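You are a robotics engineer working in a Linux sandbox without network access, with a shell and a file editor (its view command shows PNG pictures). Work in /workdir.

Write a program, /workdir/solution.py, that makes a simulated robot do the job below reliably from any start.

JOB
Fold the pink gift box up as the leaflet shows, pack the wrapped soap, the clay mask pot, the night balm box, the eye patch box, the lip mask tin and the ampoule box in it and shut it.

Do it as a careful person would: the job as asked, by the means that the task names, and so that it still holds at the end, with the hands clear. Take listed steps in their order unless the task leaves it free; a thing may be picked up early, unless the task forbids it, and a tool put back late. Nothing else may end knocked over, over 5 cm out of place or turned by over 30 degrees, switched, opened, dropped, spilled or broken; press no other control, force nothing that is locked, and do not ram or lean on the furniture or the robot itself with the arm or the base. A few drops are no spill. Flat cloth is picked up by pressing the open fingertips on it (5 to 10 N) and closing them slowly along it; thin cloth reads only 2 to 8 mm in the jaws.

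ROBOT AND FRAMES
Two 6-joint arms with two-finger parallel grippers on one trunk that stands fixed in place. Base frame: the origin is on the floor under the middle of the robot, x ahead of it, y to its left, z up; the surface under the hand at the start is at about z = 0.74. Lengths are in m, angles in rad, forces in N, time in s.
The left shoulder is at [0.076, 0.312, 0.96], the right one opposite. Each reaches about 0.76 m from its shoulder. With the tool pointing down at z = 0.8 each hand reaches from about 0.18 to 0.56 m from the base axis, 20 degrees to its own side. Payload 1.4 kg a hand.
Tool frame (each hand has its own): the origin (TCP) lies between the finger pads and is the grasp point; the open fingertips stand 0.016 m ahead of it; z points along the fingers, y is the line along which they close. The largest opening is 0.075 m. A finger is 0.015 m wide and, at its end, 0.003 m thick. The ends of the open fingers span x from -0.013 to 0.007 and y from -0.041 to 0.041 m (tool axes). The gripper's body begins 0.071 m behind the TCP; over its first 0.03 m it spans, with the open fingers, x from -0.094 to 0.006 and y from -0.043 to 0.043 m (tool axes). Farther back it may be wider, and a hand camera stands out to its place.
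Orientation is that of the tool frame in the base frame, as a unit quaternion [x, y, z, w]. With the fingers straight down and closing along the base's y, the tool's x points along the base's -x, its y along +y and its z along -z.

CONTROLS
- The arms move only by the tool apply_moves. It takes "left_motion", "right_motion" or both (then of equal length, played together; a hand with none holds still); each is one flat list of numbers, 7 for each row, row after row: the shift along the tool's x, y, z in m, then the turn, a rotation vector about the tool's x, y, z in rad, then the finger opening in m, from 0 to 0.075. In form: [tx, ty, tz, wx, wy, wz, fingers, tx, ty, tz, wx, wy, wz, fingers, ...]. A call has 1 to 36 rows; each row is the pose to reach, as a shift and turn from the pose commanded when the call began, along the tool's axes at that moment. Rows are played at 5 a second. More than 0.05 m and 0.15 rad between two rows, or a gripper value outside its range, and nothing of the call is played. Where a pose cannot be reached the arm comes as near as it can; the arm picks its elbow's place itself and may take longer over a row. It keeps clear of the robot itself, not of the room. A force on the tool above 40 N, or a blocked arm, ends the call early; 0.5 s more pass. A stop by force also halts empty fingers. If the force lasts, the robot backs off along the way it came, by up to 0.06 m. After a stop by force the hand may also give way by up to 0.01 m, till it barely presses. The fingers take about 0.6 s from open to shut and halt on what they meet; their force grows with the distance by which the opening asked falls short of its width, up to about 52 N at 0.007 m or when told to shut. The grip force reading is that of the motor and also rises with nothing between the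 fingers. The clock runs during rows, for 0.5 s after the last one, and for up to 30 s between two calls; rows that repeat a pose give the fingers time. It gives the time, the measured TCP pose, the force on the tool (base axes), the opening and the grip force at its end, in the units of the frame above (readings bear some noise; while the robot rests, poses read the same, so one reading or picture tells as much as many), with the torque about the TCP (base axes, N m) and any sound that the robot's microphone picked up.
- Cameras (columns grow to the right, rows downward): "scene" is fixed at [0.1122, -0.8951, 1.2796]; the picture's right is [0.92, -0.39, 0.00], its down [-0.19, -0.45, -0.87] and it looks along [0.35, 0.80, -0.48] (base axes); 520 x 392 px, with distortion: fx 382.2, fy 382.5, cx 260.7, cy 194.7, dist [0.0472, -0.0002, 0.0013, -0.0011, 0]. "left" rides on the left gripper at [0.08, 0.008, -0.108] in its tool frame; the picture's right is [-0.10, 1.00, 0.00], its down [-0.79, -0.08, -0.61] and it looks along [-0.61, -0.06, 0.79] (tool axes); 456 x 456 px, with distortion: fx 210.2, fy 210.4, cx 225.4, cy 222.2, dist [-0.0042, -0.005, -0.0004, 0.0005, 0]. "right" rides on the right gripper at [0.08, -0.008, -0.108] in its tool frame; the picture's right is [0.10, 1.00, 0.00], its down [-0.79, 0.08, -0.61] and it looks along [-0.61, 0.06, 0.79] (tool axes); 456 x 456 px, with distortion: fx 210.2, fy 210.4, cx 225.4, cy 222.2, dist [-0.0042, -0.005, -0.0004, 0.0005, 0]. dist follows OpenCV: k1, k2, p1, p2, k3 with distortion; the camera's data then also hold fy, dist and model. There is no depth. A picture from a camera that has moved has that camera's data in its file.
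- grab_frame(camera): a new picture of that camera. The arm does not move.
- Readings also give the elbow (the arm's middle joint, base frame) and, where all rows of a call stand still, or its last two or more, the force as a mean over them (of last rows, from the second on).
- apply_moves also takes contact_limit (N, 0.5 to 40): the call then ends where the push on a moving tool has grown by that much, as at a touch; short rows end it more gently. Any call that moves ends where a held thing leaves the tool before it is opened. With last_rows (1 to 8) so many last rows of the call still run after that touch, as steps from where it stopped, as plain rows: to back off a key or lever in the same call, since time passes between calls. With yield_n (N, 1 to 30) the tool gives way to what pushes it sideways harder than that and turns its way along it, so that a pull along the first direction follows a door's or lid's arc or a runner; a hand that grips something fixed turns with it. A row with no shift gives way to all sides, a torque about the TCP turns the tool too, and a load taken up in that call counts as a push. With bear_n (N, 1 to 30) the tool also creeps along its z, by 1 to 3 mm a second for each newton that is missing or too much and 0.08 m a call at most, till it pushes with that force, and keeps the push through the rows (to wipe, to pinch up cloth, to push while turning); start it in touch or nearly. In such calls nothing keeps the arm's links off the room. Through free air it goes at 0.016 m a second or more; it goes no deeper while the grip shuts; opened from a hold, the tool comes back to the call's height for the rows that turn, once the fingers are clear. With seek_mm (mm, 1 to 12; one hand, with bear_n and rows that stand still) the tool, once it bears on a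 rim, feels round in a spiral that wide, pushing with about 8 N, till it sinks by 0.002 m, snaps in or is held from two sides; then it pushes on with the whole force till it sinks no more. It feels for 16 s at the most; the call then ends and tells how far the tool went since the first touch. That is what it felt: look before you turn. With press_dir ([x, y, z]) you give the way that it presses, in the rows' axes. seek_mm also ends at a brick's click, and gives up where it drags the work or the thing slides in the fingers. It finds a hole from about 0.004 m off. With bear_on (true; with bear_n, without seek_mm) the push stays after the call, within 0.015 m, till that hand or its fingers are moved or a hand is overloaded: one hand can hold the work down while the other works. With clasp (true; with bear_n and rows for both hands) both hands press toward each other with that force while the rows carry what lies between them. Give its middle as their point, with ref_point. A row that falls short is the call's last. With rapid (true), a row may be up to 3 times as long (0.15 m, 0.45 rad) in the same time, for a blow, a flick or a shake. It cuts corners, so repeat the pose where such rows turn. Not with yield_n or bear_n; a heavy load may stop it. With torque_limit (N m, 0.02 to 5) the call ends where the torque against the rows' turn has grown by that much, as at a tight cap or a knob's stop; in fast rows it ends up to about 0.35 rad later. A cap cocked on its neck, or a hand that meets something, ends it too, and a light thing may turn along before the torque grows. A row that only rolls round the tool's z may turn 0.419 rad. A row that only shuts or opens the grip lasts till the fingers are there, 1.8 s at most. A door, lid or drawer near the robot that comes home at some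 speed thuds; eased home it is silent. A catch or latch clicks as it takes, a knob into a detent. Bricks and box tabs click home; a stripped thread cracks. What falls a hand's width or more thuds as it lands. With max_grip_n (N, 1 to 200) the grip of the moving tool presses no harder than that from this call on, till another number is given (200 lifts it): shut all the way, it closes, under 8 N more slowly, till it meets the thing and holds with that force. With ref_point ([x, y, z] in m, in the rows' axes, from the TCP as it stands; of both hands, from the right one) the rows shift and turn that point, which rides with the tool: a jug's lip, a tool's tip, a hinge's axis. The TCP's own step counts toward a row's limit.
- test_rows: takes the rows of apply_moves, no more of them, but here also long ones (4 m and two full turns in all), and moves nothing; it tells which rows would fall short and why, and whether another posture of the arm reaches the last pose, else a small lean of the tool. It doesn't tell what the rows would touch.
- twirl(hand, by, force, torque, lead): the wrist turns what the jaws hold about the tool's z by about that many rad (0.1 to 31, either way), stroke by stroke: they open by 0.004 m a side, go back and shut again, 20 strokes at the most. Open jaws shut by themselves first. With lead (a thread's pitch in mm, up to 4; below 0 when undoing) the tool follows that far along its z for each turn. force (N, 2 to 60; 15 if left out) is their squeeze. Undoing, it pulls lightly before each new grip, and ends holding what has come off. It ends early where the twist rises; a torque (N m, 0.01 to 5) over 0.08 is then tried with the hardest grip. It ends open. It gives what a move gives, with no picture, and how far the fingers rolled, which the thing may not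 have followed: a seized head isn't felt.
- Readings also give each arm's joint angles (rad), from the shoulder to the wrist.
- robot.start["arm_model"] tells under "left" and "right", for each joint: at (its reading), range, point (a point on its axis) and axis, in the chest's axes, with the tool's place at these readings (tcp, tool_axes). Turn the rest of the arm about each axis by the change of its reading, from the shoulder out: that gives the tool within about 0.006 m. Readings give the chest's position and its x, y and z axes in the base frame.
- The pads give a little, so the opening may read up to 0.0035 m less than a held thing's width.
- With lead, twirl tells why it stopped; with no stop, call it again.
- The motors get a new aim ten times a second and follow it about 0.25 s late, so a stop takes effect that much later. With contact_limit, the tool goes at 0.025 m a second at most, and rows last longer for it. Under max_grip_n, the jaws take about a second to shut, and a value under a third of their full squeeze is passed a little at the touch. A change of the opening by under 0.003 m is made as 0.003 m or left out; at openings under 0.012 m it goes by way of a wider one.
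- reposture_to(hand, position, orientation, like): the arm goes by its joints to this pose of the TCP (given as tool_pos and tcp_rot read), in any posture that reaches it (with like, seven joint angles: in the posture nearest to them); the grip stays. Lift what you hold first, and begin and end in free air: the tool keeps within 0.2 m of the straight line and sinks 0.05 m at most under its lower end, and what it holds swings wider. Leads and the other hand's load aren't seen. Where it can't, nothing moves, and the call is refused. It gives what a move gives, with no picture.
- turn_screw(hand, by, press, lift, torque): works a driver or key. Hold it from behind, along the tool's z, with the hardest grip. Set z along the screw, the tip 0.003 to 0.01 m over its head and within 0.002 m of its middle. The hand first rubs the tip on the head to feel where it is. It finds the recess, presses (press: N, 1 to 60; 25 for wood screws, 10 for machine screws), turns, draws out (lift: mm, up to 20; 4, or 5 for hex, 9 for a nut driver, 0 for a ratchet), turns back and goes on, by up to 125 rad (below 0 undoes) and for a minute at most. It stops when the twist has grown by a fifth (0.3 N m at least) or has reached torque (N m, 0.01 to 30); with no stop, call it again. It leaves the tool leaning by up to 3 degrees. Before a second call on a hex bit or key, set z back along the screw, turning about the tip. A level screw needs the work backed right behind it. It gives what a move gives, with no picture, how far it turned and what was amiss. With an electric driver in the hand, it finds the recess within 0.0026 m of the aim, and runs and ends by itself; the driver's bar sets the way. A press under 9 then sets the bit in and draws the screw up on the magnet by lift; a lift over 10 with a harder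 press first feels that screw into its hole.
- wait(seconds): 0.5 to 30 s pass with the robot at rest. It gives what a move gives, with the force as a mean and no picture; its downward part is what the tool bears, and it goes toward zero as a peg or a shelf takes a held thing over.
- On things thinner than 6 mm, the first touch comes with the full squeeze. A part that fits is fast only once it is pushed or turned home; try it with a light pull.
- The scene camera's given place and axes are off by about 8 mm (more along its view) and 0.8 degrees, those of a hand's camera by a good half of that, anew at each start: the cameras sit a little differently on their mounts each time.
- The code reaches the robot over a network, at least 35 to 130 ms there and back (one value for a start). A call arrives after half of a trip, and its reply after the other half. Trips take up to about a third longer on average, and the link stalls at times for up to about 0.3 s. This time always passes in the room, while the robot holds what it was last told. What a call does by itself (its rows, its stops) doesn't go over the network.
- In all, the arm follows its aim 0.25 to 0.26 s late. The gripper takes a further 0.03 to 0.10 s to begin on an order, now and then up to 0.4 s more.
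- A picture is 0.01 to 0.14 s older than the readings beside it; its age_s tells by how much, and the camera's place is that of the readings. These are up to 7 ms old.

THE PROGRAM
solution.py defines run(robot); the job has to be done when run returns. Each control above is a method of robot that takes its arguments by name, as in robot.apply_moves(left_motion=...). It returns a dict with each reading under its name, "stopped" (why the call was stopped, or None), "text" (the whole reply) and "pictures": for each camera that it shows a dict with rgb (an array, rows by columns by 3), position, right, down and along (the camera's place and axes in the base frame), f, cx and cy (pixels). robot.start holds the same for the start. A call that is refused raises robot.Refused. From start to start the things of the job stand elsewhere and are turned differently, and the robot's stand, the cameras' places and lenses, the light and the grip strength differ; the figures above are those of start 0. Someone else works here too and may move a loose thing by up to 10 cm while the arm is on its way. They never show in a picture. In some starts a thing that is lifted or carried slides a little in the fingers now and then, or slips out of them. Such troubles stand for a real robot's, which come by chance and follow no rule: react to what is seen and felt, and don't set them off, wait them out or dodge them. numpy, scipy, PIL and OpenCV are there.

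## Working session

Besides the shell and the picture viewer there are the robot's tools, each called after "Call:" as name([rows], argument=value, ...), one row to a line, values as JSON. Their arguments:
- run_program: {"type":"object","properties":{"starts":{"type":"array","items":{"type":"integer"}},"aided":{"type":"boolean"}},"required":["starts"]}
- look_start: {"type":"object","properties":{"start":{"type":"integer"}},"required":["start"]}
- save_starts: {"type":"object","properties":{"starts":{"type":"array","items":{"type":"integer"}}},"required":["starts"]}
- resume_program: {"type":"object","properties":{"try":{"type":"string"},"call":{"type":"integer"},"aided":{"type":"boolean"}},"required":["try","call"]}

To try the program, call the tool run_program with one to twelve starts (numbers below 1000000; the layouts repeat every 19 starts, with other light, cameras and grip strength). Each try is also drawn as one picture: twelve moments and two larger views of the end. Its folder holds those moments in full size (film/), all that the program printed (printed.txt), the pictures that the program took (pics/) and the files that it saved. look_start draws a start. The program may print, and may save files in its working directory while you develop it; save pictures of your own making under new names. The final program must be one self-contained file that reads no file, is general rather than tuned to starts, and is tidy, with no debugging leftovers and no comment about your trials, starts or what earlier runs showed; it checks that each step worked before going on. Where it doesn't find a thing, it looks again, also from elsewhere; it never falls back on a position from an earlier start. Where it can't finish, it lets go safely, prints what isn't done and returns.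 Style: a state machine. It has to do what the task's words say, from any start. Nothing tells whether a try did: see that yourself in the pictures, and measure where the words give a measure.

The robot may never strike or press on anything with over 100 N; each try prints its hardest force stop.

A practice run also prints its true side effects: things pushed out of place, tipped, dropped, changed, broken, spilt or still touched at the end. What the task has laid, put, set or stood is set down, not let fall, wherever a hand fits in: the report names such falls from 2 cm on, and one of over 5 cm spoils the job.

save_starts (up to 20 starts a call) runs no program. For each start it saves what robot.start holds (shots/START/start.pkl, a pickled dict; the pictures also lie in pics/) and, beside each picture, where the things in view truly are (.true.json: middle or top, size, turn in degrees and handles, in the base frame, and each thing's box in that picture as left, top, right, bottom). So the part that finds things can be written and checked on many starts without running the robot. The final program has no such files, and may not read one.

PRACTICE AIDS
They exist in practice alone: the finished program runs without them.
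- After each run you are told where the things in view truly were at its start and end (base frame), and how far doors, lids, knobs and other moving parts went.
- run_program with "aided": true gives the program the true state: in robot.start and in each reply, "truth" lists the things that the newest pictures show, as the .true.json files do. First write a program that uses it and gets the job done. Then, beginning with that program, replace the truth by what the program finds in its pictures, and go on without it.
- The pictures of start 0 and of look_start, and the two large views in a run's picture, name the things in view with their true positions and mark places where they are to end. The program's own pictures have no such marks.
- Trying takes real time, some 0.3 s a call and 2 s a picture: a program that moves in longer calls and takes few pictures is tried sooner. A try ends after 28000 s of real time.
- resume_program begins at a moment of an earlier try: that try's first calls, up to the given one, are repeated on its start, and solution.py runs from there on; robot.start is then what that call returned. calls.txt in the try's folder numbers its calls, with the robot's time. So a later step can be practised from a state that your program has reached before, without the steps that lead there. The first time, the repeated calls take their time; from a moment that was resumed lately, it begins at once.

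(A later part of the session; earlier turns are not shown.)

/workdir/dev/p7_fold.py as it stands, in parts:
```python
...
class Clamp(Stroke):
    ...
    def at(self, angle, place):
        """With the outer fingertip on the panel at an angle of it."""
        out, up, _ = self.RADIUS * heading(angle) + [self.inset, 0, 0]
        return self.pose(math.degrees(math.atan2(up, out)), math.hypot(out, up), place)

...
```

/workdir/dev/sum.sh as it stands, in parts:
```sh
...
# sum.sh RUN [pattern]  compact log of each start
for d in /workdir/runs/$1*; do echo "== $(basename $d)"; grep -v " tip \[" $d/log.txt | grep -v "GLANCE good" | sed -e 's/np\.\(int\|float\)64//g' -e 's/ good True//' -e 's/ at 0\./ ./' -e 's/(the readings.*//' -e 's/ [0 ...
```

```bash
cd /workdir; awk '/^def main/,0' runs/047*/solution.py | cut -c1-220 | tail -32; grep -E " S | T |front" runs/047_start5/log.txt | grep -v LOOK | tail -32 | sed -e 's/\[[0-9 -]* y[-0-9]* t0\]//' | cut -c1-150
```

```text
def main(rig,extra):
    def show(arm): say('S',local(arm),f"w {arm.get('gripper_width')*1000:.0f}/{arm.width*1000:.0f} g {arm.get('grip_force'):.0f}",np.round(arm.get('force')),tv('front','top','inner','near','far','near front ear','far fro
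    pins=lambda: rig.holds([('floor',-0.055)])
    if extra!=2:
        arm=held_stroke(rig,'inner',lambda box,side,lean,pitch:Scoop(Crease(box,'inner',side*(0.012+0.0005*pitch)),raised(rig,'inner'),168,side,lean,pitch),kinds_of((15,7),(0,12,-12,24,-24)),pins())
        rig.estimate.disturb(0.01); rig.estimate.loosen(0.1,'top')
        rig.look(arm,(0,0.08),[choices(4,inner=(10,110))])
        snap(rig,1)
        arm=held_stroke(rig,'inner',Lift,kinds_of((25,15),(0,12,-12,24,-24)),pins())
        rig.estimate.disturb(0.01); rig.estimate.loosen(0.1,'top','near','far')
        rig.look(arm,(0,0.08),[choices(6,front=(0,60),inner=(50,100))])
        if rig.estimate.angle('front')<20: return
    way,hold=rig.station([Way(arm,Tuck(rig.model,*k).poses(),c,kind=k) for k,c in kinds_of((45,),(0,12,-12,24,-24)).items() for arm in rig.arms.values()],pins(),[[0,0,0]])
    if extra!=2: snap(rig,2)
    rig.pin(hold,16); arm=way.arm; S=Tuck(rig.box,*way.kind); say(way.kind)
    R=S.approach(); rig.join(arm,*R[0]); arm.move(R[1],step=0.02,hold=1); arm.settle(0.002); show(arm)
    arm.move(*S.raising(0.005),hold=1); show(arm)
    for off in (0.005,0.003,0.001,-0.001):
        for b in (85,100,115,130,145,160,180):
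            arm.move(S.tucking(b,off),step=0.008,max_grip_n=20); show(arm)
            if arm.get('gripper_width')>arm.width+0.009: break
        else: break
        arm.move(S.tucking(90,off),S.tucking(70,off),step=0.008); show(arm)
    else: return
    arm.move(width=0,hold=3,max_grip_n=40); show(arm)
    snap(rig,3)
    for k in range(3):
        arm.move(shifted(arm.goal,-0.004*UP),hold=1); show(arm)
    arm.move(width=arm.get('gripper_width')+0.03,hold=2,max_grip_n=200); show(arm)
    arm.move(shifted(arm.goal,0.06*UP)); show(arm)
    rig.unpin(hold)
    rig.face(rig.right,carry(rig.box.frame(),[0,0.05,0])); rig.picture('right'); snap(rig,1)
#383   _run_code l tip [364 -96  50] err [-1  1  2] w 38.9 g 0 F [-6  6  2]  front=90 top=13 inner=83 nfe=90 ffe=90 nbe=79 fbe=78
#383 S [-16  61  50] w 39/39 g 0 [-6.  6.  2.] front=90.0 top=13.1 inner=83.4 near=79.1? far=77.2? nfe=89.6 ffe=89.7
#384   _run_code l tip [364 -93  44] err [-1  4  1] w 26.3 g 1 F [-6  8  3]  front=90 top=17 inner=102 nfe=90 ffe=90 nbe=79 fbe=78
#384 S [-16  64  44] w 26/36 g 1 [-6.  8.  3.] front=90.5 top=17.0 inner=101.8 near=79.1? far=77.2? nfe=90.4 ffe=90.5
#385   _run_code l tip [364 -95  41] err [-1  1  3] w 31.4 g 0 F [-5  6  2]  front=90 top=15 inner=103 nfe=90 ffe=90 nbe=79 fbe=78
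#385 S [-16  62  41] w 31/31 g 0 [-5.  6.  2.] front=90.4 top=15.1 inner=103.0 near=79.1? far=77.2? nfe=90.2 ffe=90.4
#386   _run_code l tip [364 -92  36] err [-1  1  3] w 24.6 g 1 F [-6  6  3]  front=90 top=18 inner=117 nfe=90 ffe=91 nbe=79 fbe=78
#386 S [-16  65  36] w 25/26 g 1 [-6.  6.  3.] front=90.5 top=18.2 inner=117.4 near=79.1? far=77.2? nfe=90.4 ffe=90.6
#387   _run_code l tip [364 -90  34] err [-1  0  6] w 18.8 g 3 F [-4  7  7]  front=90 top=23 inner=124 nfe=90 ffe=90 nbe=79 fbe=78
#387 S [-16  67  34] w 19/19 g 3 [-4.  7.  7.] front=90.0 top=23.1 inner=124.2 near=79.1? far=77.2? nfe=89.7 ffe=89.7
#388   _run_code l tip [365 -87  32] err [-1  0  7] w 12.6 g 12 F [-5  6  8]  front=90 top=32 inner=129 nfe=90 ffe=90 nbe=79 fbe=78
#388 S [-15  70  32] w 13/11 g 12 [-5.  6.  8.] front=90.4 top=31.6 inner=128.9 near=79.1? far=77.2? nfe=89.9 ffe=89.9
#389   _run_code l tip [365 -83  31] err [-1 -2  6] w 5.3 g 40 F [-4  5  7]  front=91 top=50 inner=129 nfe=90 ffe=90 nbe=79 fbe=78
#389 S [-15  74  31] w 5/0 g 40 [-4.  5.  7.] front=90.6 top=50.2 inner=128.7 near=79.1? far=77.2? nfe=90.0 ffe=90.0
#390   _run_code l tip [365 -82  31] err [-1 -2  6] w 5.3 g 40 F [-4  6  7]  front=90 top=52 inner=127 nfe=90 ffe=90 nbe=79 fbe=78
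#390 S [-15  75  31] w 5/0 g 40 [-4.  6.  7.] front=90.5 top=52.0 inner=127.4 near=79.1? far=77.2? nfe=89.9 ffe=89.9
#391   _run_code l tip [365 -82  30] err [ 0 -1  9] w 5.3 g 40 F [ 3 -2 12]  front=90 top=52 inner=127 nfe=90 ffe=90 nbe=79 fbe=78
#391 S [-15  75  30] w 5/0 g 40 [ 3. -2. 12.] front=90.5 top=52.5 inner=126.9 near=79.1? far=77.2? nfe=90.0 ffe=90.0
#392   _run_code l tip [365 -82  29] err [-1 -1 12] w 5.3 g 40 F [ 4 -3 17]  front=90 top=53 inner=127 nfe=90 ffe=90 nbe=79 fbe=78
#392 S [-15  75  29] w 5/0 g 40 [ 4. -3. 17.] front=90.5 top=52.6 inner=126.8 near=79.1? far=77.2? nfe=90.0 ffe=90.0
#393   _run_code l tip [364 -82  28] err [-1 -1 15] w 5.3 g 40 F [ 4 -2 22]  front=90 top=53 inner=127 nfe=90 ffe=90 nbe=79 fbe=78
#393 S [-16  75  28] w 5/0 g 40 [ 4. -2. 22.] front=90.5 top=52.7 inner=126.7 near=79.1? far=77.2? nfe=90.0 ffe=90.0
#394   _run_code l tip [365 -84  32] err [ 0 -3 19] w 35.3 g 0 F [ 2 -3  1]  front=89 top=35 inner=113 nfe=90 ffe=90 nbe=79 fbe=78
#394 S [-15  73  32] w 35/35 g 0 [ 2. -3.  1.] front=88.7 top=34.7 inner=113.3 near=79.1? far=77.2? nfe=89.5 ffe=89.5
#395   _run_code l tip [367 -83  75] err [ 1 -2  2] w 35.3 g 0 F [-1  2  1]  front=52 top=27 inner=83 nfe=86 ffe=84 nbe=79 fbe=78
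#395 S [-13  74  75] w 35/35 g 0 [-1.  2.  1.] front=51.6 top=27.1 inner=83.4 near=79.1? far=77.2? nfe=86.4 ffe=84.5
#396   lift_off<unpin r tip [ 374 -212   14] err [ 1  2 -3] w 0.0 g 36 F [ 2  0 -2]  front=52 top=27 inner=83 nfe=86 ffe=84 nbe=79 fbe=78
#397   unpin r tip [ 380 -212   80] err [ 7  2 -2] w 0.0 g 36 F [-1  0 -2]  front=52 top=27 inner=83 nfe=86 ffe=84 nbe=79 fbe=78
#398   rise<reach r tip [ 376 -211   98] err [ 3  3 -2] w 0.0 g 36 F [ 0  0 -3]  front=52 top=27 inner=83 nfe=86 ffe=84 nbe=79 fbe=78
#399   rise<clear_for l tip [358 -72  97] err [-1  1 -3] w 35.3 g 0 F [ 5 -5  0]  front=52 top=27 inner=83 nfe=86 ffe=84 nbe=79 fbe=78
#400   travel<clear_for l tip [259 380 201] err [-1  0  1] w 35.3 g 0 F [4 1 1]  near=88 far=86 front=52 inner=83 nfe=86 nbe=79 fbe=78
#401   travel<reach r tip [ 364 -151  130] err [ 1  3 -3] w 75.0 g 0 F [ 0  0 -3]  near=88 far=86 front=52 top=27 inner=83 nfe=86 ffe=84 nbe=79
```

```bash
cd /workdir; grep -E " S " runs/047_start5/log.txt | head -14 | cut -c1-150; n=$(grep -n "STROKE Tuck" runs/072_start0/log.txt | sed -n 3p | cut -d: -f1); sed -n "$n,+28p" runs/072_start0/log.txt | sed -e 's/np\.\(int\|float\)64//g' -e 's/\[[0-9 -]* y[-0-9]* t0\]//' -e 's/ n[b]e=[0-9]*//g; s/ fbe=[0-9]*//g' | cut -c1-170 | grep -E "fold<|play<|STROKE"
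```

```text
#371 S [-13 114  39] w 75/75 g 0 [-1.  0.  3.] front=31.1 top=5.6 inner=66.2 near=79.1? far=77.2? nfe=78.7 ffe=79.0
#372 S [-13  57  71] w 75/75 g 0 [-4.  6.  3.] front=81.6 top=5.6 inner=66.2 near=79.1? far=77.2? nfe=87.6 ffe=87.4
#373 S [-11  59  55] w 52/39 g 1 [-4.  2.  3.] front=86.7 top=6.6 inner=74.7 near=79.1? far=77.2? nfe=89.8 ffe=92.3
#374 S [-13  67  51] w 40/40 g 1 [ 4. -2. -2.] front=84.4 top=8.0 inner=85.3 near=79.1? far=77.2? nfe=88.6 ffe=88.6
#375 S [-13  62  52] w 36/39 g 0 [-6.  4.  2.] front=90.3 top=8.0 inner=82.5 near=79.1? far=77.2? nfe=90.6 ffe=90.6
#376 S [-13  61  49] w 36/36 g 0 [-4.  6.  5.] front=90.6 top=8.4 inner=87.8 near=79.1? far=77.2? nfe=90.9 ffe=90.9
#377 S [-13  62  46] w 32/31 g 4 [-4.  7.  8.] front=90.5 top=7.7 inner=97.3 near=79.1? far=77.2? nfe=90.5 ffe=90.5
#378 S [-13  65  43] w 27/26 g 10 [ 0.  4. 14.] front=89.9 top=9.3 inner=107.1 near=79.1? far=77.2? nfe=89.6 ffe=89.6
#379 S [-13  67  41] w 22/19 g 14 [ 2.  6. 18.] front=89.9 top=13.1 inner=112.2 near=79.1? far=77.2? nfe=89.6 ffe=89.6
#380 S [-13  69  39] w 18/11 g 15 [ 4.  2. 16.] front=89.8 top=19.7 inner=116.2 near=79.1? far=77.2? nfe=89.6 ffe=89.6
#381 S [-13  70  38] w 15/0 g 18 [-2.  4. 15.] front=89.7 top=29.6 inner=119.0 near=79.1? far=77.2? nfe=89.6 ffe=89.6
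#382 S [-19  70  47] w 40/40 g 0 [ 4. -3. -4.] front=77.8 top=14.2 inner=93.1 near=79.1? far=77.2? nfe=88.4 ffe=88.4
#383 S [-16  61  50] w 39/39 g 0 [-6.  6.  2.] front=90.0 top=13.1 inner=83.4 near=79.1? far=77.2? nfe=89.6 ffe=89.7
#384 S [-16  64  44] w 26/36 g 1 [-6.  8.  3.] front=90.5 top=17.0 inner=101.8 near=79.1? far=77.2? nfe=90.4 ffe=90.5
#429 STROKE Tuck ['front', 'top', 'inner'] (-1, -12, -0.06, (-25.0))
#438 STROKE Tuck ['front', 'top', 'inner'] (-1, -12, -0.06, (-25.0))
#439   play<perform l tip [424 -52  39] err [1 0 0] w 74.9 g 0 F [0 0 3]  front=34 inner=84 nfe=80 ffe=79
#440   play<perform l tip [ 424 -110   70] err [1 1 0] w 74.9 g 0 F [-1  1  2]  front=81 inner=84 nfe=88 ffe=88
#441   fold<play l tip [ 426 -104   52] err [ 3 -2  3] w 51.7 g 1 F [-4  4  2]  front=78 top=1 inner=89 nfe=87 ffe=87
#442   fold<play l tip [425 -99  50] err [ 2  1 -5] w 40.6 g 1 F [ 3  0 -2]  front=80 top=1 inner=91 nfe=88 ffe=88
#443   fold<play l tip [ 425 -104   51] err [ 2 -1  2] w 37.4 g 1 F [-6  5  2]  front=88 top=1 inner=86 nfe=89 ffe=89
#444   fold<play l tip [ 425 -106   48] err [ 2 -3  5] w 34.6 g 0 F [-3  5  4]  front=91 top=2 inner=90 nfe=91 ffe=91
#445   fold<play l tip [ 425 -105   45] err [ 2 -3  7] w 31.7 g 0 F [-2  4  7]  front=90 top=4 inner=100 nfe=90 ffe=90
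#446   fold<play l tip [ 425 -104   42] err [ 2 -4 10] w 27.6 g 10 F [-4  8 10]  front=90 top=6 inner=106 nfe=90 ffe=90
#447   fold<play l tip [ 425 -101   40] err [ 2 -4 12] w 22.4 g 17 F [-4  7 14]  front=90 top=9 inner=114 nfe=90 ffe=90
#448   fold<play l tip [ 425 -100   39] err [ 2 -7 13] w 20.0 g 15 F [-3  8 15]  front=90 top=13 inner=116 nfe=90 ffe=90
#449   fold<play l tip [415 -87  25] err [-8  0  0] w 17.2 g 16 F [-6  5  3]  front=90 top=21 inner=118 nfe=90 ffe=90
#450   fold<play l tip [418 -97  45] err [ -5   5 -10] w 38.2 g 1 F [ 2 -1 -3]  front=75 top=9 inner=100 nfe=88 ffe=88
#451   fold<play l tip [ 422 -107   52] err [-1 -2  3] w 38.2 g 0 F [-6  5  2]  front=90 top=8 inner=86 nfe=90 ffe=90
#452   fold<play l tip [ 423 -107   46] err [ 0 -2  3] w 35.4 g 0 F [-6  5  3]  front=90 top=8 inner=90 nfe=90 ffe=90
#453   fold<play l tip [ 424 -105   40] err [ 1 -1  2] w 31.5 g 1 F [-6  6  2]  front=90 top=9 inner=106 nfe=90 ffe=90
#454   fold<play l tip [ 424 -103   36] err [ 1 -1  3] w 24.7 g 1 F [-5  6  2]  front=90 top=11 inner=121 nfe=90 ffe=90
#455   fold<play l tip [ 424 -100   34] err [ 1 -2  5] w 19.2 g 4 F [-6  8  6]  front=90 top=16 inner=127 nfe=90 ffe=90
#456   fold<play l tip [424 -97  32] err [ 1 -2  6] w 12.7 g 10 F [-1  4  6]  front=90 top=30 inner=129 nfe=90 ffe=90
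#457   fold<play l tip [411 -80  17] err [-12   9  -8] w 6.2 g 36 F [ 4 -3  0] [427 -163 2 y1 t2] front=90 top=47 inner=129 back=2 nfe=90 ffe=90
```

```bash
cd /workdir; cat > dev/at.sh <<'EOF'
#!/bin/bash
# at.sh RUN FROM TO [regex]: the log between two calls
awk -v a=$2 -v b=$3 '{n=substr($1,2)+0} n>=a&&n<=b' /workdir/runs/$1/log.txt | sed -e 's/np\.\(int\|float\)64//g' -e 's/<perform//; s/<play//; s/ tip / /; s/\[ */[/g; s/  */ /g' -e 's/(the readings.*//' | grep -E "${4:-.}" | cut -c1-${W:-150}
EOF
chmod +x dev/at.sh; W=112 dev/at.sh 072_start3 316 362 "STROKE|press|bite|GLANCE" | uniq | head -22;  W=112 dev/at.sh 072_start4 327 341 "STROKE|press|bite|STOP|touch"
```

```text
#316 STROKE Claw ['inner'] (-1, 8, 40, 1.15)
#319 GLANCE good True 0.53 at 0.395 -0.247 7 err [-2.7 6.9 0.3] near 92/89 far 89/86 fw 3/0? nfe 79/77 ffe 82/79
#319 STROKE Claw ['inner'] (-1, 8, 40, 1.15)
#325 press r [337 -98 1] err [-9 2 13] w 74.9 g 0 F [4 0 20] [397 -252 0 y7 t0] near=89 far=86 nfe=77 ffe=79
#326 bite r [337 -98 1] err [-9 2 13] w 64.6 g 7 F [3 1 20] [395 -247 0 y7 t0] near=89 far=86 nfe=77 ffe=78
#327 bite r [337 -97 1] err [-9 3 13] w 60.4 g 6 F [2 2 19] [395 -247 0 y7 t0] near=89 far=86 nfe=77 ffe=78
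#328 bite r [338 -97 1] err [-9 3 13] w 57.4 g 10 F [0 2 19] [396 -247 0 y7 t0] near=89 far=86 nfe=77 ffe=78
#329 press r [338 -98 3] err [-7 -1 12] w 55.5 g 0 F [3 3 21] [396 -247 0 y7 t0] near=89 far=86 top=2 inner=1 nf
#330 press r [340 -113 18] err [-6 26 32] w 47.5 g 0 F [2 2 23] [392 -250 0 y6 t0] near=90 far=89 top=2 inner=1 
#331 press r [339 -104 30] err [-3 12 18] w 74.1 g 0 F [4 1 6] [392 -251 0 y6 t0] near=89 far=85 top=1 inner=1 n
#335 STROKE Claw ['inner'] (-1, 8, 40, 1.15)
#338 GLANCE good True 0.50 at 0.393 -0.251 5 err [-1.6 7.5 0.4] near 90/89 far 86/84 fw 3/0? nfe 79/77 ffe 81/79
#338 STROKE Claw ['inner'] (-1, 8, 40, 1.15)
#344 press r [340 -101 1] err [-9 2 12] w 74.5 g 0 F [5 2 20] [394 -256 0 y5 t0] near=89 far=84 top=1 inner=1 nf
#345 bite r [340 -101 0] err [-9 2 12] w 65.0 g 7 F [1 -1 22] [393 -252 0 y5 t0] near=89 far=84 top=1 inner=1 nf
#346 bite r [340 -101 0] err [-10 3 12] w 60.8 g 6 F [3 2 22] [393 -252 0 y5 t0] near=89 far=84 top=1 inner=1 nf
#347 bite r [340 -100 0] err [-9 4 12] w 57.4 g 8 F [1 1 20] [393 -252 0 y5 t0] near=89 far=84 top=1 inner=1 nfe
#348 press r [340 -101 3] err [-8 0 12] w 57.4 g 8 F [3 4 23] [393 -252 0 y5 t0] near=89 far=84 top=4 inner=4 nf
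#349 press r [342 -113 20] err [-5 29 34] w 49.0 g 3 F [1 6 19] [391 -258 0 y4 t0] near=90 far=84 top=4 inner=48
#350 press r [340 -103 30] err [-3 13 17] w 74.1 g 0 F [4 -1 10] [391 -258 0 y4 t0] near=89 far=84 top=2 inner=1
#354 STROKE Scoop ['inner'] (-1, 15, -24)
#327 STROKE Claw ['inner'] (-1, 8, 40, 1.15)
#330 STROKE Claw ['inner'] (-1, 8, 40, 1.15)
#331 touch r [343 -119 15] err [-2 0 3] w 75.0 g 0 F [0 0 2] [387 -270 0 y0 t0] near=91 far=85 nfe=79 ffe=80 nbe
#332 settle<touch r [344 -119 12] err [-1 0 0] w 75.0 g 0 F [-3 -1 2] [387 -270 0 y0 t0] near=91 far=85 nfe=79 f
#333 touch r [344 -119 2] err [0 0 0] w 75.0 g 0 F [-1 0 1] [387 -270 0 y0 t0] near=91 far=85 nfe=79 ffe=80 nbe=
#334 touch r [344 -119 1] err [0 0 2] w 75.0 g 0 F [0 -1 6] [387 -270 0 y0 t0] near=91 far=85 nfe=79 ffe=80 nbe=
#335 touch r [345 -119 1] err [0 0 3] w 75.0 g 0 F [0 0 9] [387 -270 0 y0 t0] near=91 far=85 nfe=79 ffe=80 nbe=9
#336 press r [344 -119 0] err [-10 3 12] w 75.0 g 0 F [4 0 19] [387 -270 0 y0 t0] near=91 far=85 nfe=79 ffe=80 n
#337 bite r [345 -118 -1] err [-9 3 12] w 65.1 g 8 F [3 2 22] [386 -266 0 y0 t0] near=91 far=85 nfe=79 ffe=80 nb
#338 bite r [344 -117 -1] err [-10 4 12] w 62.0 g 10 F [4 3 21] [386 -266 0 y0 t0] near=91 far=85 nfe=79 ffe=80 
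#339 press r [342 -120 1] err [-9 -2 11] w 56.5 g 0 F [4 1 22] [386 -266 0 y0 t0] near=91 far=85 top=2 inner=1 n
#340 press r [347 -133 21] err [0 29 36] w 49.5 g 0 F [0 -2 19] [397 -276 2 y3 t2] near=91 far=92 front=2 top=1 
#340 STOP stopped in row 6 (right hand): the force on the tool passed its limit at 56 N 
```

```bash
cd /workdir; ls; wc -l dev/p*.py dev/x_dev.py; ls runs | tail -20
```

```text
__pycache__
bak_070
dev
dev_bak1
pics
runs
shots
solution.py
start0
v
   169 dev/p1_core.py
   143 dev/p2_box.py
   259 dev/p3_see.py
   178 dev/p4_know.py
   280 dev/p5_arm.py
    76 dev/p5_room.py
   371 dev/p6_rig.py
   305 dev/p7_fold.py
   393 dev/p8_wall.py
   105 dev/p9_pack.py
   111 dev/p9z_job.py
   117 dev/x_dev.py
  2507 total
065_start5
066_start5
067_start5
068_start5
069_start5
070_start0
070_start1
070_start2
070_start3
070_start7
070_start8
071_start0
072_start0
072_start1
072_start2
072_start3
072_start4
072_start6
072_start7
072_start8
```

```bash
cd /workdir; cat dev/p1_core.py dev/p2_box.py
```

```text
import collections
import contextlib
import itertools
import math

import cv2
import numpy as np
from scipy.linalg import block_diag
from scipy.spatial.distance import cdist
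from scipy.spatial.transform import Rotation

HANDS = ("left", "right")
UP = np.array([0.0, 0.0, 1.0])
OPEN = 0.075
TIP = np.array([0.0, 0.0, 0.016])       # end of the shut fingers, tool frame


# ---------------------------------------------------------------- geometry

def unit(v):
    v = np.asarray(v, float)
    return v / np.linalg.norm(v)


def turn(axis, angle):
    """Rotation matrix about a unit axis."""
    x, y, z = axis
    c, s = math.cos(angle), math.sin(angle)
    k = 1 - c
    return np.array([[c + x * x * k, x * y * k - z * s, x * z * k + y * s],
                     [y * x * k + z * s, c + y * y * k, y * z * k - x * s],
                     [z * x * k - y * s, z * y * k + x * s, c + z * z * k]])


def rot_exp(w):
    angle = math.sqrt(w[0] ** 2 + w[1] ** 2 + w[2] ** 2)
    return np.eye(3) if angle < 1e-12 else turn(np.asarray(w) / angle, angle)


def rot_log(R):
    w = 0.5 * np.array([R[2, 1] - R[1, 2], R[0, 2] - R[2, 0], R[1, 0] - R[0, 1]])
    s, c = math.sqrt(w @ w), 0.5 * (R[0, 0] + R[1, 1] + R[2, 2] - 1)
    if c < -0.99:
        return Rotation.from_matrix(R).as_rotvec()
    return w if s < 1e-9 else w * (math.atan2(s, c) / s)


def pose(R=None, p=(0.0, 0.0, 0.0)):
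    T = np.eye(4)
    if R is not None:
        T[:3, :3] = R
    T[:3, 3] = p
    return T


def inverse(T):
    return pose(T[:3, :3].T, -T[:3, :3].T @ T[:3, 3])


def carry(T, points):
    return np.asarray(points, float) @ T[:3, :3].T + T[:3, 3]


def shifted(T, way):
    return pose(T[:3, :3], T[:3, 3] + way)


def twisted(T, twist, pivot):
    """A pose shifted by twist[:3] and turned by twist[3:] about a pivot."""
    R = rot_exp(twist[3:])
    return pose(R, pivot - R @ pivot + twist[:3]) @ T


def blend(A, B, t):
    R = A[:3, :3] @ rot_exp(t * rot_log(A[:3, :3].T @ B[:3, :3]))
    return pose(R, A[:3, 3] + t * (B[:3, 3] - A[:3, 3]))


def apart(A, B):
    """Distance and angle between two poses."""
    return (float(np.linalg.norm(A[:3, 3] - B[:3, 3])),
            float(np.linalg.norm(rot_log(A[:3, :3].T @ B[:3, :3]))))


def axes(z, x):
    """Tool axes with the fingers along z and the camera side towards x."""
    z = unit(z)
    x = unit(np.asarray(x, float) - z * (z @ x))
    return np.column_stack([x, np.cross(z, x), z])


def tool_at(point, R, contact=TIP):
    """Tool pose that puts a point of the tool at a place."""
    return pose(R, np.asarray(point, float) - R @ contact)


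class Kinematics:
    """Forward and inverse kinematics of one arm, from the robot's own arm model."""
    JOINTS = [0, 1, 3, 4, 5, 6]
    SQUARE = np.radians([0, 0, 90, 90, 90, 0])      # upper arm up, forearm ahead, fingers down

    def __init__(self, start, hand):
        model = start["arm_model"][hand]
        chest = np.array(start["chest position"])
        self.q0 = np.array(model["at"])[self.JOINTS]
        self.range = np.array(model["range"])[self.JOINTS]
        self.point = np.array(model["point"])[self.JOINTS] + chest
        self.axis = np.array([unit(model["axis"][j]) for j in self.JOINTS])
        R = Rotation.from_matrix(np.array(model["tool_axes"]).T).as_matrix()
        self.home = pose(R, np.array(model["tcp"]) + chest)
        tool, axis, point = self.chain(self.SQUARE)
        self.sense = np.sign(axis.sum(1)) * [1, 1, 1, 1, -1, -1]    # the arms mirror each other
        wrist = np.r_[point[5, :2], point[4, 2]]
        self.base, self.wrist = point[0] * [1, 1, 0], carry(inverse(tool), wrist)
        flat = (np.vstack([point[1:4], wrist]) - self.base) @ [1j, 0, 1]
        self.shoulder, self.links = flat[0], np.diff(flat)     # as z + ix in the arm's plane

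    def chain(self, q):
        """Tool pose, and the axis and a point of each joint."""
        R, t = np.eye(3), np.zeros(3)
        axis, point = np.empty((6, 3)), np.empty((6, 3))
        for j in range(6):
            axis[j], point[j] = R @ self.axis[j], R @ self.point[j] + t
            R = R @ turn(self.axis[j], q[j] - self.q0[j])
            t = point[j] - R @ self.point[j]
        return pose(R, t) @ self.home, axis, point

    def forward(self, q):
        return self.chain(q)[0]

    def jacobian(self, q):
        T, axis, point = self.chain(q)
        return np.vstack([np.cross(axis, T[:3, 3] - point).T, axis.T])

    def solve(self, T):
        """Joint angles for a pose or an array of poses; out of reach, the elbow is straight."""
        T = np.asarray(T)
        wrist = T[..., :3, :3] @ self.wrist + T[..., :3, 3] - self.base
        heading = np.arctan2(wrist[..., 1], wrist[..., 0])
        c, s = np.cos(heading)[..., None], np.sin(heading)[..., None]
        flat = T[..., 2, :3] + 1j * (c * T[..., 0, :3] + s * T[..., 1, :3])
        aside = c * T[..., 1, :3] - s * T[..., 0, :3]
        pitch = np.angle(-flat[..., 2])
        upper, fore, last = self.links
        span = (wrist[..., 2] + 1j * np.hypot(wrist[..., 0], wrist[..., 1])
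                - last * np.exp(1j * pitch) - self.shoulder)
        cosine = (abs(span) ** 2 - abs(upper) ** 2 - abs(fore) ** 2) / (2 * abs(upper * fore))
        elbow = np.arccos(np.clip(cosine, -1, 1)) - np.angle(fore / upper)
        shoulder = np.angle(span / (upper + fore * np.exp(1j * elbow)))
        ahead = (flat * np.exp(-1j * pitch)[..., None]).imag
        return self.SQUARE + self.sense * np.stack(
            [heading, shoulder, elbow, pitch - shoulder - elbow, -np.arcsin(aside[..., 2]),
             np.arctan2(ahead[..., 1], -ahead[..., 0])], -1)

    def balls(self, T):
        """Middles of balls that cover the arm, for a pose or an array of poses: three on the upper
        arm, three on the forearm, two on the wrist, the fingers, the palm's ends and the camera."""
        T = np.asarray(T)
        heading, *bends = np.moveaxis(((self.solve(T) - self.SQUARE) * self.sense)[..., :4], -1, 0)
        links = np.exp(1j * np.cumsum(np.stack(bends, -1), -1)) * self.links
        motor = 1 + (-0.009 + 0.077j) / self.links[2]
        flat = self.shoulder + links @ np.array([[0.33, 0.66, 1, 1, 1, 1, 1, 1],
                                                 [0, 0, 0, 0.3, 0.65, 1, 1, 1],
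                                                 [0, 0, 0, 0, 0, 0, 1, motor]])
        arm = self.base + np.stack([flat.imag * np.cos(heading)[..., None],
                                    flat.imag * np.sin(heading)[..., None], flat.real], -1)
        hand = np.array([[-0.005, 0.03, -0.015, 1], [-0.005, -0.03, -0.015, 1],
                         [-0.06, 0.035, -0.08, 1], [-0.06, -0.035, -0.08, 1], [0.075, 0, -0.12, 1]])
        return np.concatenate([arm, hand @ T[..., :3, :].swapaxes(-1, -2)], -2)


# ---------------------------------------------------------------- the box

TABLE = 0.74
CARD = 0.0015                           # thickness of the card
MID = 0.00085                           # height of the creases over the table


class Panel:
    """A flat part of the blank. Measures are in mm in the flat blank: u across the
    sides, v towards the front wall, from the middle of the floor."""

    def __init__(self, parent, hinge, out, outline):
        self.parent = parent
        self.hinge = np.array([*hinge, 0.0]) / 1000
        self.out = np.array([*out, 0.0])
        self.axis = np.cross(self.out, UP)
        corners = np.array([[u, v, 0.0] for u, v in outline]) / 1000
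        sides = np.roll(corners, -1, 0) - corners
        if np.cross(sides[0], sides[1])[2] < 0:
            corners = corners[::-1]
            sides = np.roll(corners, -1, 0) - corners
        self.corners = corners
        self.normals = np.array([unit(np.cross(s, UP)) for s in sides])
        self.limits = (self.normals * corners).sum(1)
        self.length = float(((corners - self.hinge) @ self.out).max())
        rim = np.vstack([np.linspace(a, a + side, int(np.linalg.norm(side) / 0.005) + 2)
                         for a, side in zip(corners, sides)])
        self.rim = rim[(rim - self.hinge) @ self.out > 0.003] if parent else rim[:0]


def both_ways(half):
    return half + [(-u, v) for u, v in half[::-1]]


def blank_panels():
    panels = {
        "floor": Panel(None, (0, 0), (1, 0), both_ways([(96, -74.5), (96, 74.5)])),
        "front": Panel("floor", (0, 74.5), (0, 1), both_ways([(95.5, 74.5), (95.5, 126.5)])),
        "top": Panel("front", (0, 126.5), (0, 1), both_ways([(95.5, 126.5), (95.5, 131.3)])),
        "inner": Panel("top", (0, 131.3), (0, 1), both_ways([(93, 131.3), (93, 182.7)])),
        "back": Panel("floor", (0, -74.5), (0, -1), both_ways([(95.5, -126.5), (95.5, -74.5)])),
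        "lid": Panel("back", (0, -126.5), (0, -1), both_ways([(92.5, -268.5), (92.5, -126.5)])),
        "flap": Panel("lid", (0, -268.5), (0, -1), both_ways([(76.5, -313.5), (87.6, -268.5)])),
    }
    for name, s in (("near", -1), ("far", 1)):
        def mirror(outline):
            return [(s * u, v) for u, v in outline]
        panels[name] = Panel("floor", (s * 96, 0), (s, 0), mirror(
            [(96, -72.2), (148, -72.2), (148, 72.2), (96, 72.2)]))
        panels[name + " front ear"] = Panel(name, (s * 122, 72.2), (0, 1), mirror(
            [(97.6, 72.2), (146.8, 72.2), (146.8, 113), (135.7, 131.5), (97.6, 131.5)]))
        panels[name + " back ear"] = Panel(name, (s * 122, -72.2), (0, -1), mirror(
            [(97.6, -72.2), (146.8, -72.2), (146.8, -110.5), (135.7, -128.8), (97.6, -128.8)]))
        panels[name + " wing"] = Panel("lid", (s * 92.5, -197), (s, 0), mirror(
            [(92.5, -129), (136.2, -179), (136.2, -245.5), (92.5, -263.5)]))
    return panels


PANELS = blank_panels()
CREASES = [name for name in PANELS if name != "floor"]


def lineage(name):
    return [name] + lineage(PANELS[name].parent) if name else []


CARRIES = {crease: np.array([crease in lineage(name) for name in PANELS]) for crease in CREASES}


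class Box:
    """Where the box stands and how far each crease is folded (rad)."""

    def __init__(self, x, y, yaw, folds=None):
        self.x, self.y, self.yaw = x, y, yaw
        self.folds = dict.fromkeys(CREASES, 0.0) | (folds or {})

    def moved(self, x, y, yaw):
        return Box(x, y, yaw, self.folds)

    def turned(self, angle, point):
        """Turned about a point of its own."""
        way = turn(UP, self.yaw) @ (point - turn(UP, angle) @ point)
        return self.moved(self.x + way[0], self.y + way[1], self.yaw + angle)

    def folded(self, folds):
        return Box(self.x, self.y, self.yaw, self.folds | folds)

    def frame(self):
        return pose(turn(UP, self.yaw), [self.x, self.y, TABLE])

    def frames(self):
        """For each panel, the motion from the flat blank to where it is now."""
        frames = {"floor": self.frame() @ pose(p=UP * MID)}
        for name in CREASES:
            panel = PANELS[name]
            R = turn(panel.axis, self.folds[name])
            frames[name] = frames[panel.parent] @ pose(R, panel.hinge - R @ panel.hinge)
        return frames

    def corners(self):
        return np.vstack([carry(T, PANELS[name].corners) for name, T in self.frames().items()])

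    def rims(self, *without):
        """Points on the edges of the panels that stand off the table."""
        points = np.vstack([carry(T, PANELS[name].rim) for name, T in self.frames().items()
                            if name not in without])
        return points[points[:, 2] > TABLE + 0.008]


class Crease:
    """A crease of a box: a point of it, and the directions round it."""

    def __init__(self, box, name, along=0.0):
        panel = PANELS[name]
        T = box.frames()[panel.parent]
        self.point, self.length = carry(T, panel.hinge + along * panel.axis), panel.length
        self.out, self.up, self.axis = T[:3, :3] @ panel.out, T[:3, 2], T[:3, :3] @ panel.axis

    def way(self, degrees):
        """Direction of the panel when it is folded that far."""
        return self.out * math.cos(math.radians(degrees)) + self.up * math.sin(math.radians(degrees))

    def at(self, radius, degrees):
        return self.point + radius * self.way(degrees)

    def grip(self, degrees, side, pitch=0.0):
        """Tool axes for taking the panel by its faces, over its edge."""
        return axes(-self.way(degrees), side * self.axis) @ turn([0, 1, 0], math.radians(pitch))


def first_hit(frames, origin, rays):
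    """Number of the panel that each ray meets first, or -1."""
    nearest, hit = np.full(len(rays), np.inf), np.full(len(rays), -1)
    for k, (name, T) in enumerate(frames.items()):
        panel = PANELS[name]
        start, ways = carry(inverse(T), origin), rays @ T[:3, :3]
        depth = -start[2] / np.where(np.abs(ways[:, 2]) < 1e-9, 1e-9, ways[:, 2])
        inside = ((start + depth[:, None] * ways) @ panel.normals.T <= panel.limits).all(1)
        inside &= (depth > 0) & (depth < nearest)
        nearest[inside], hit[inside] = depth[inside], k
    return hit
```

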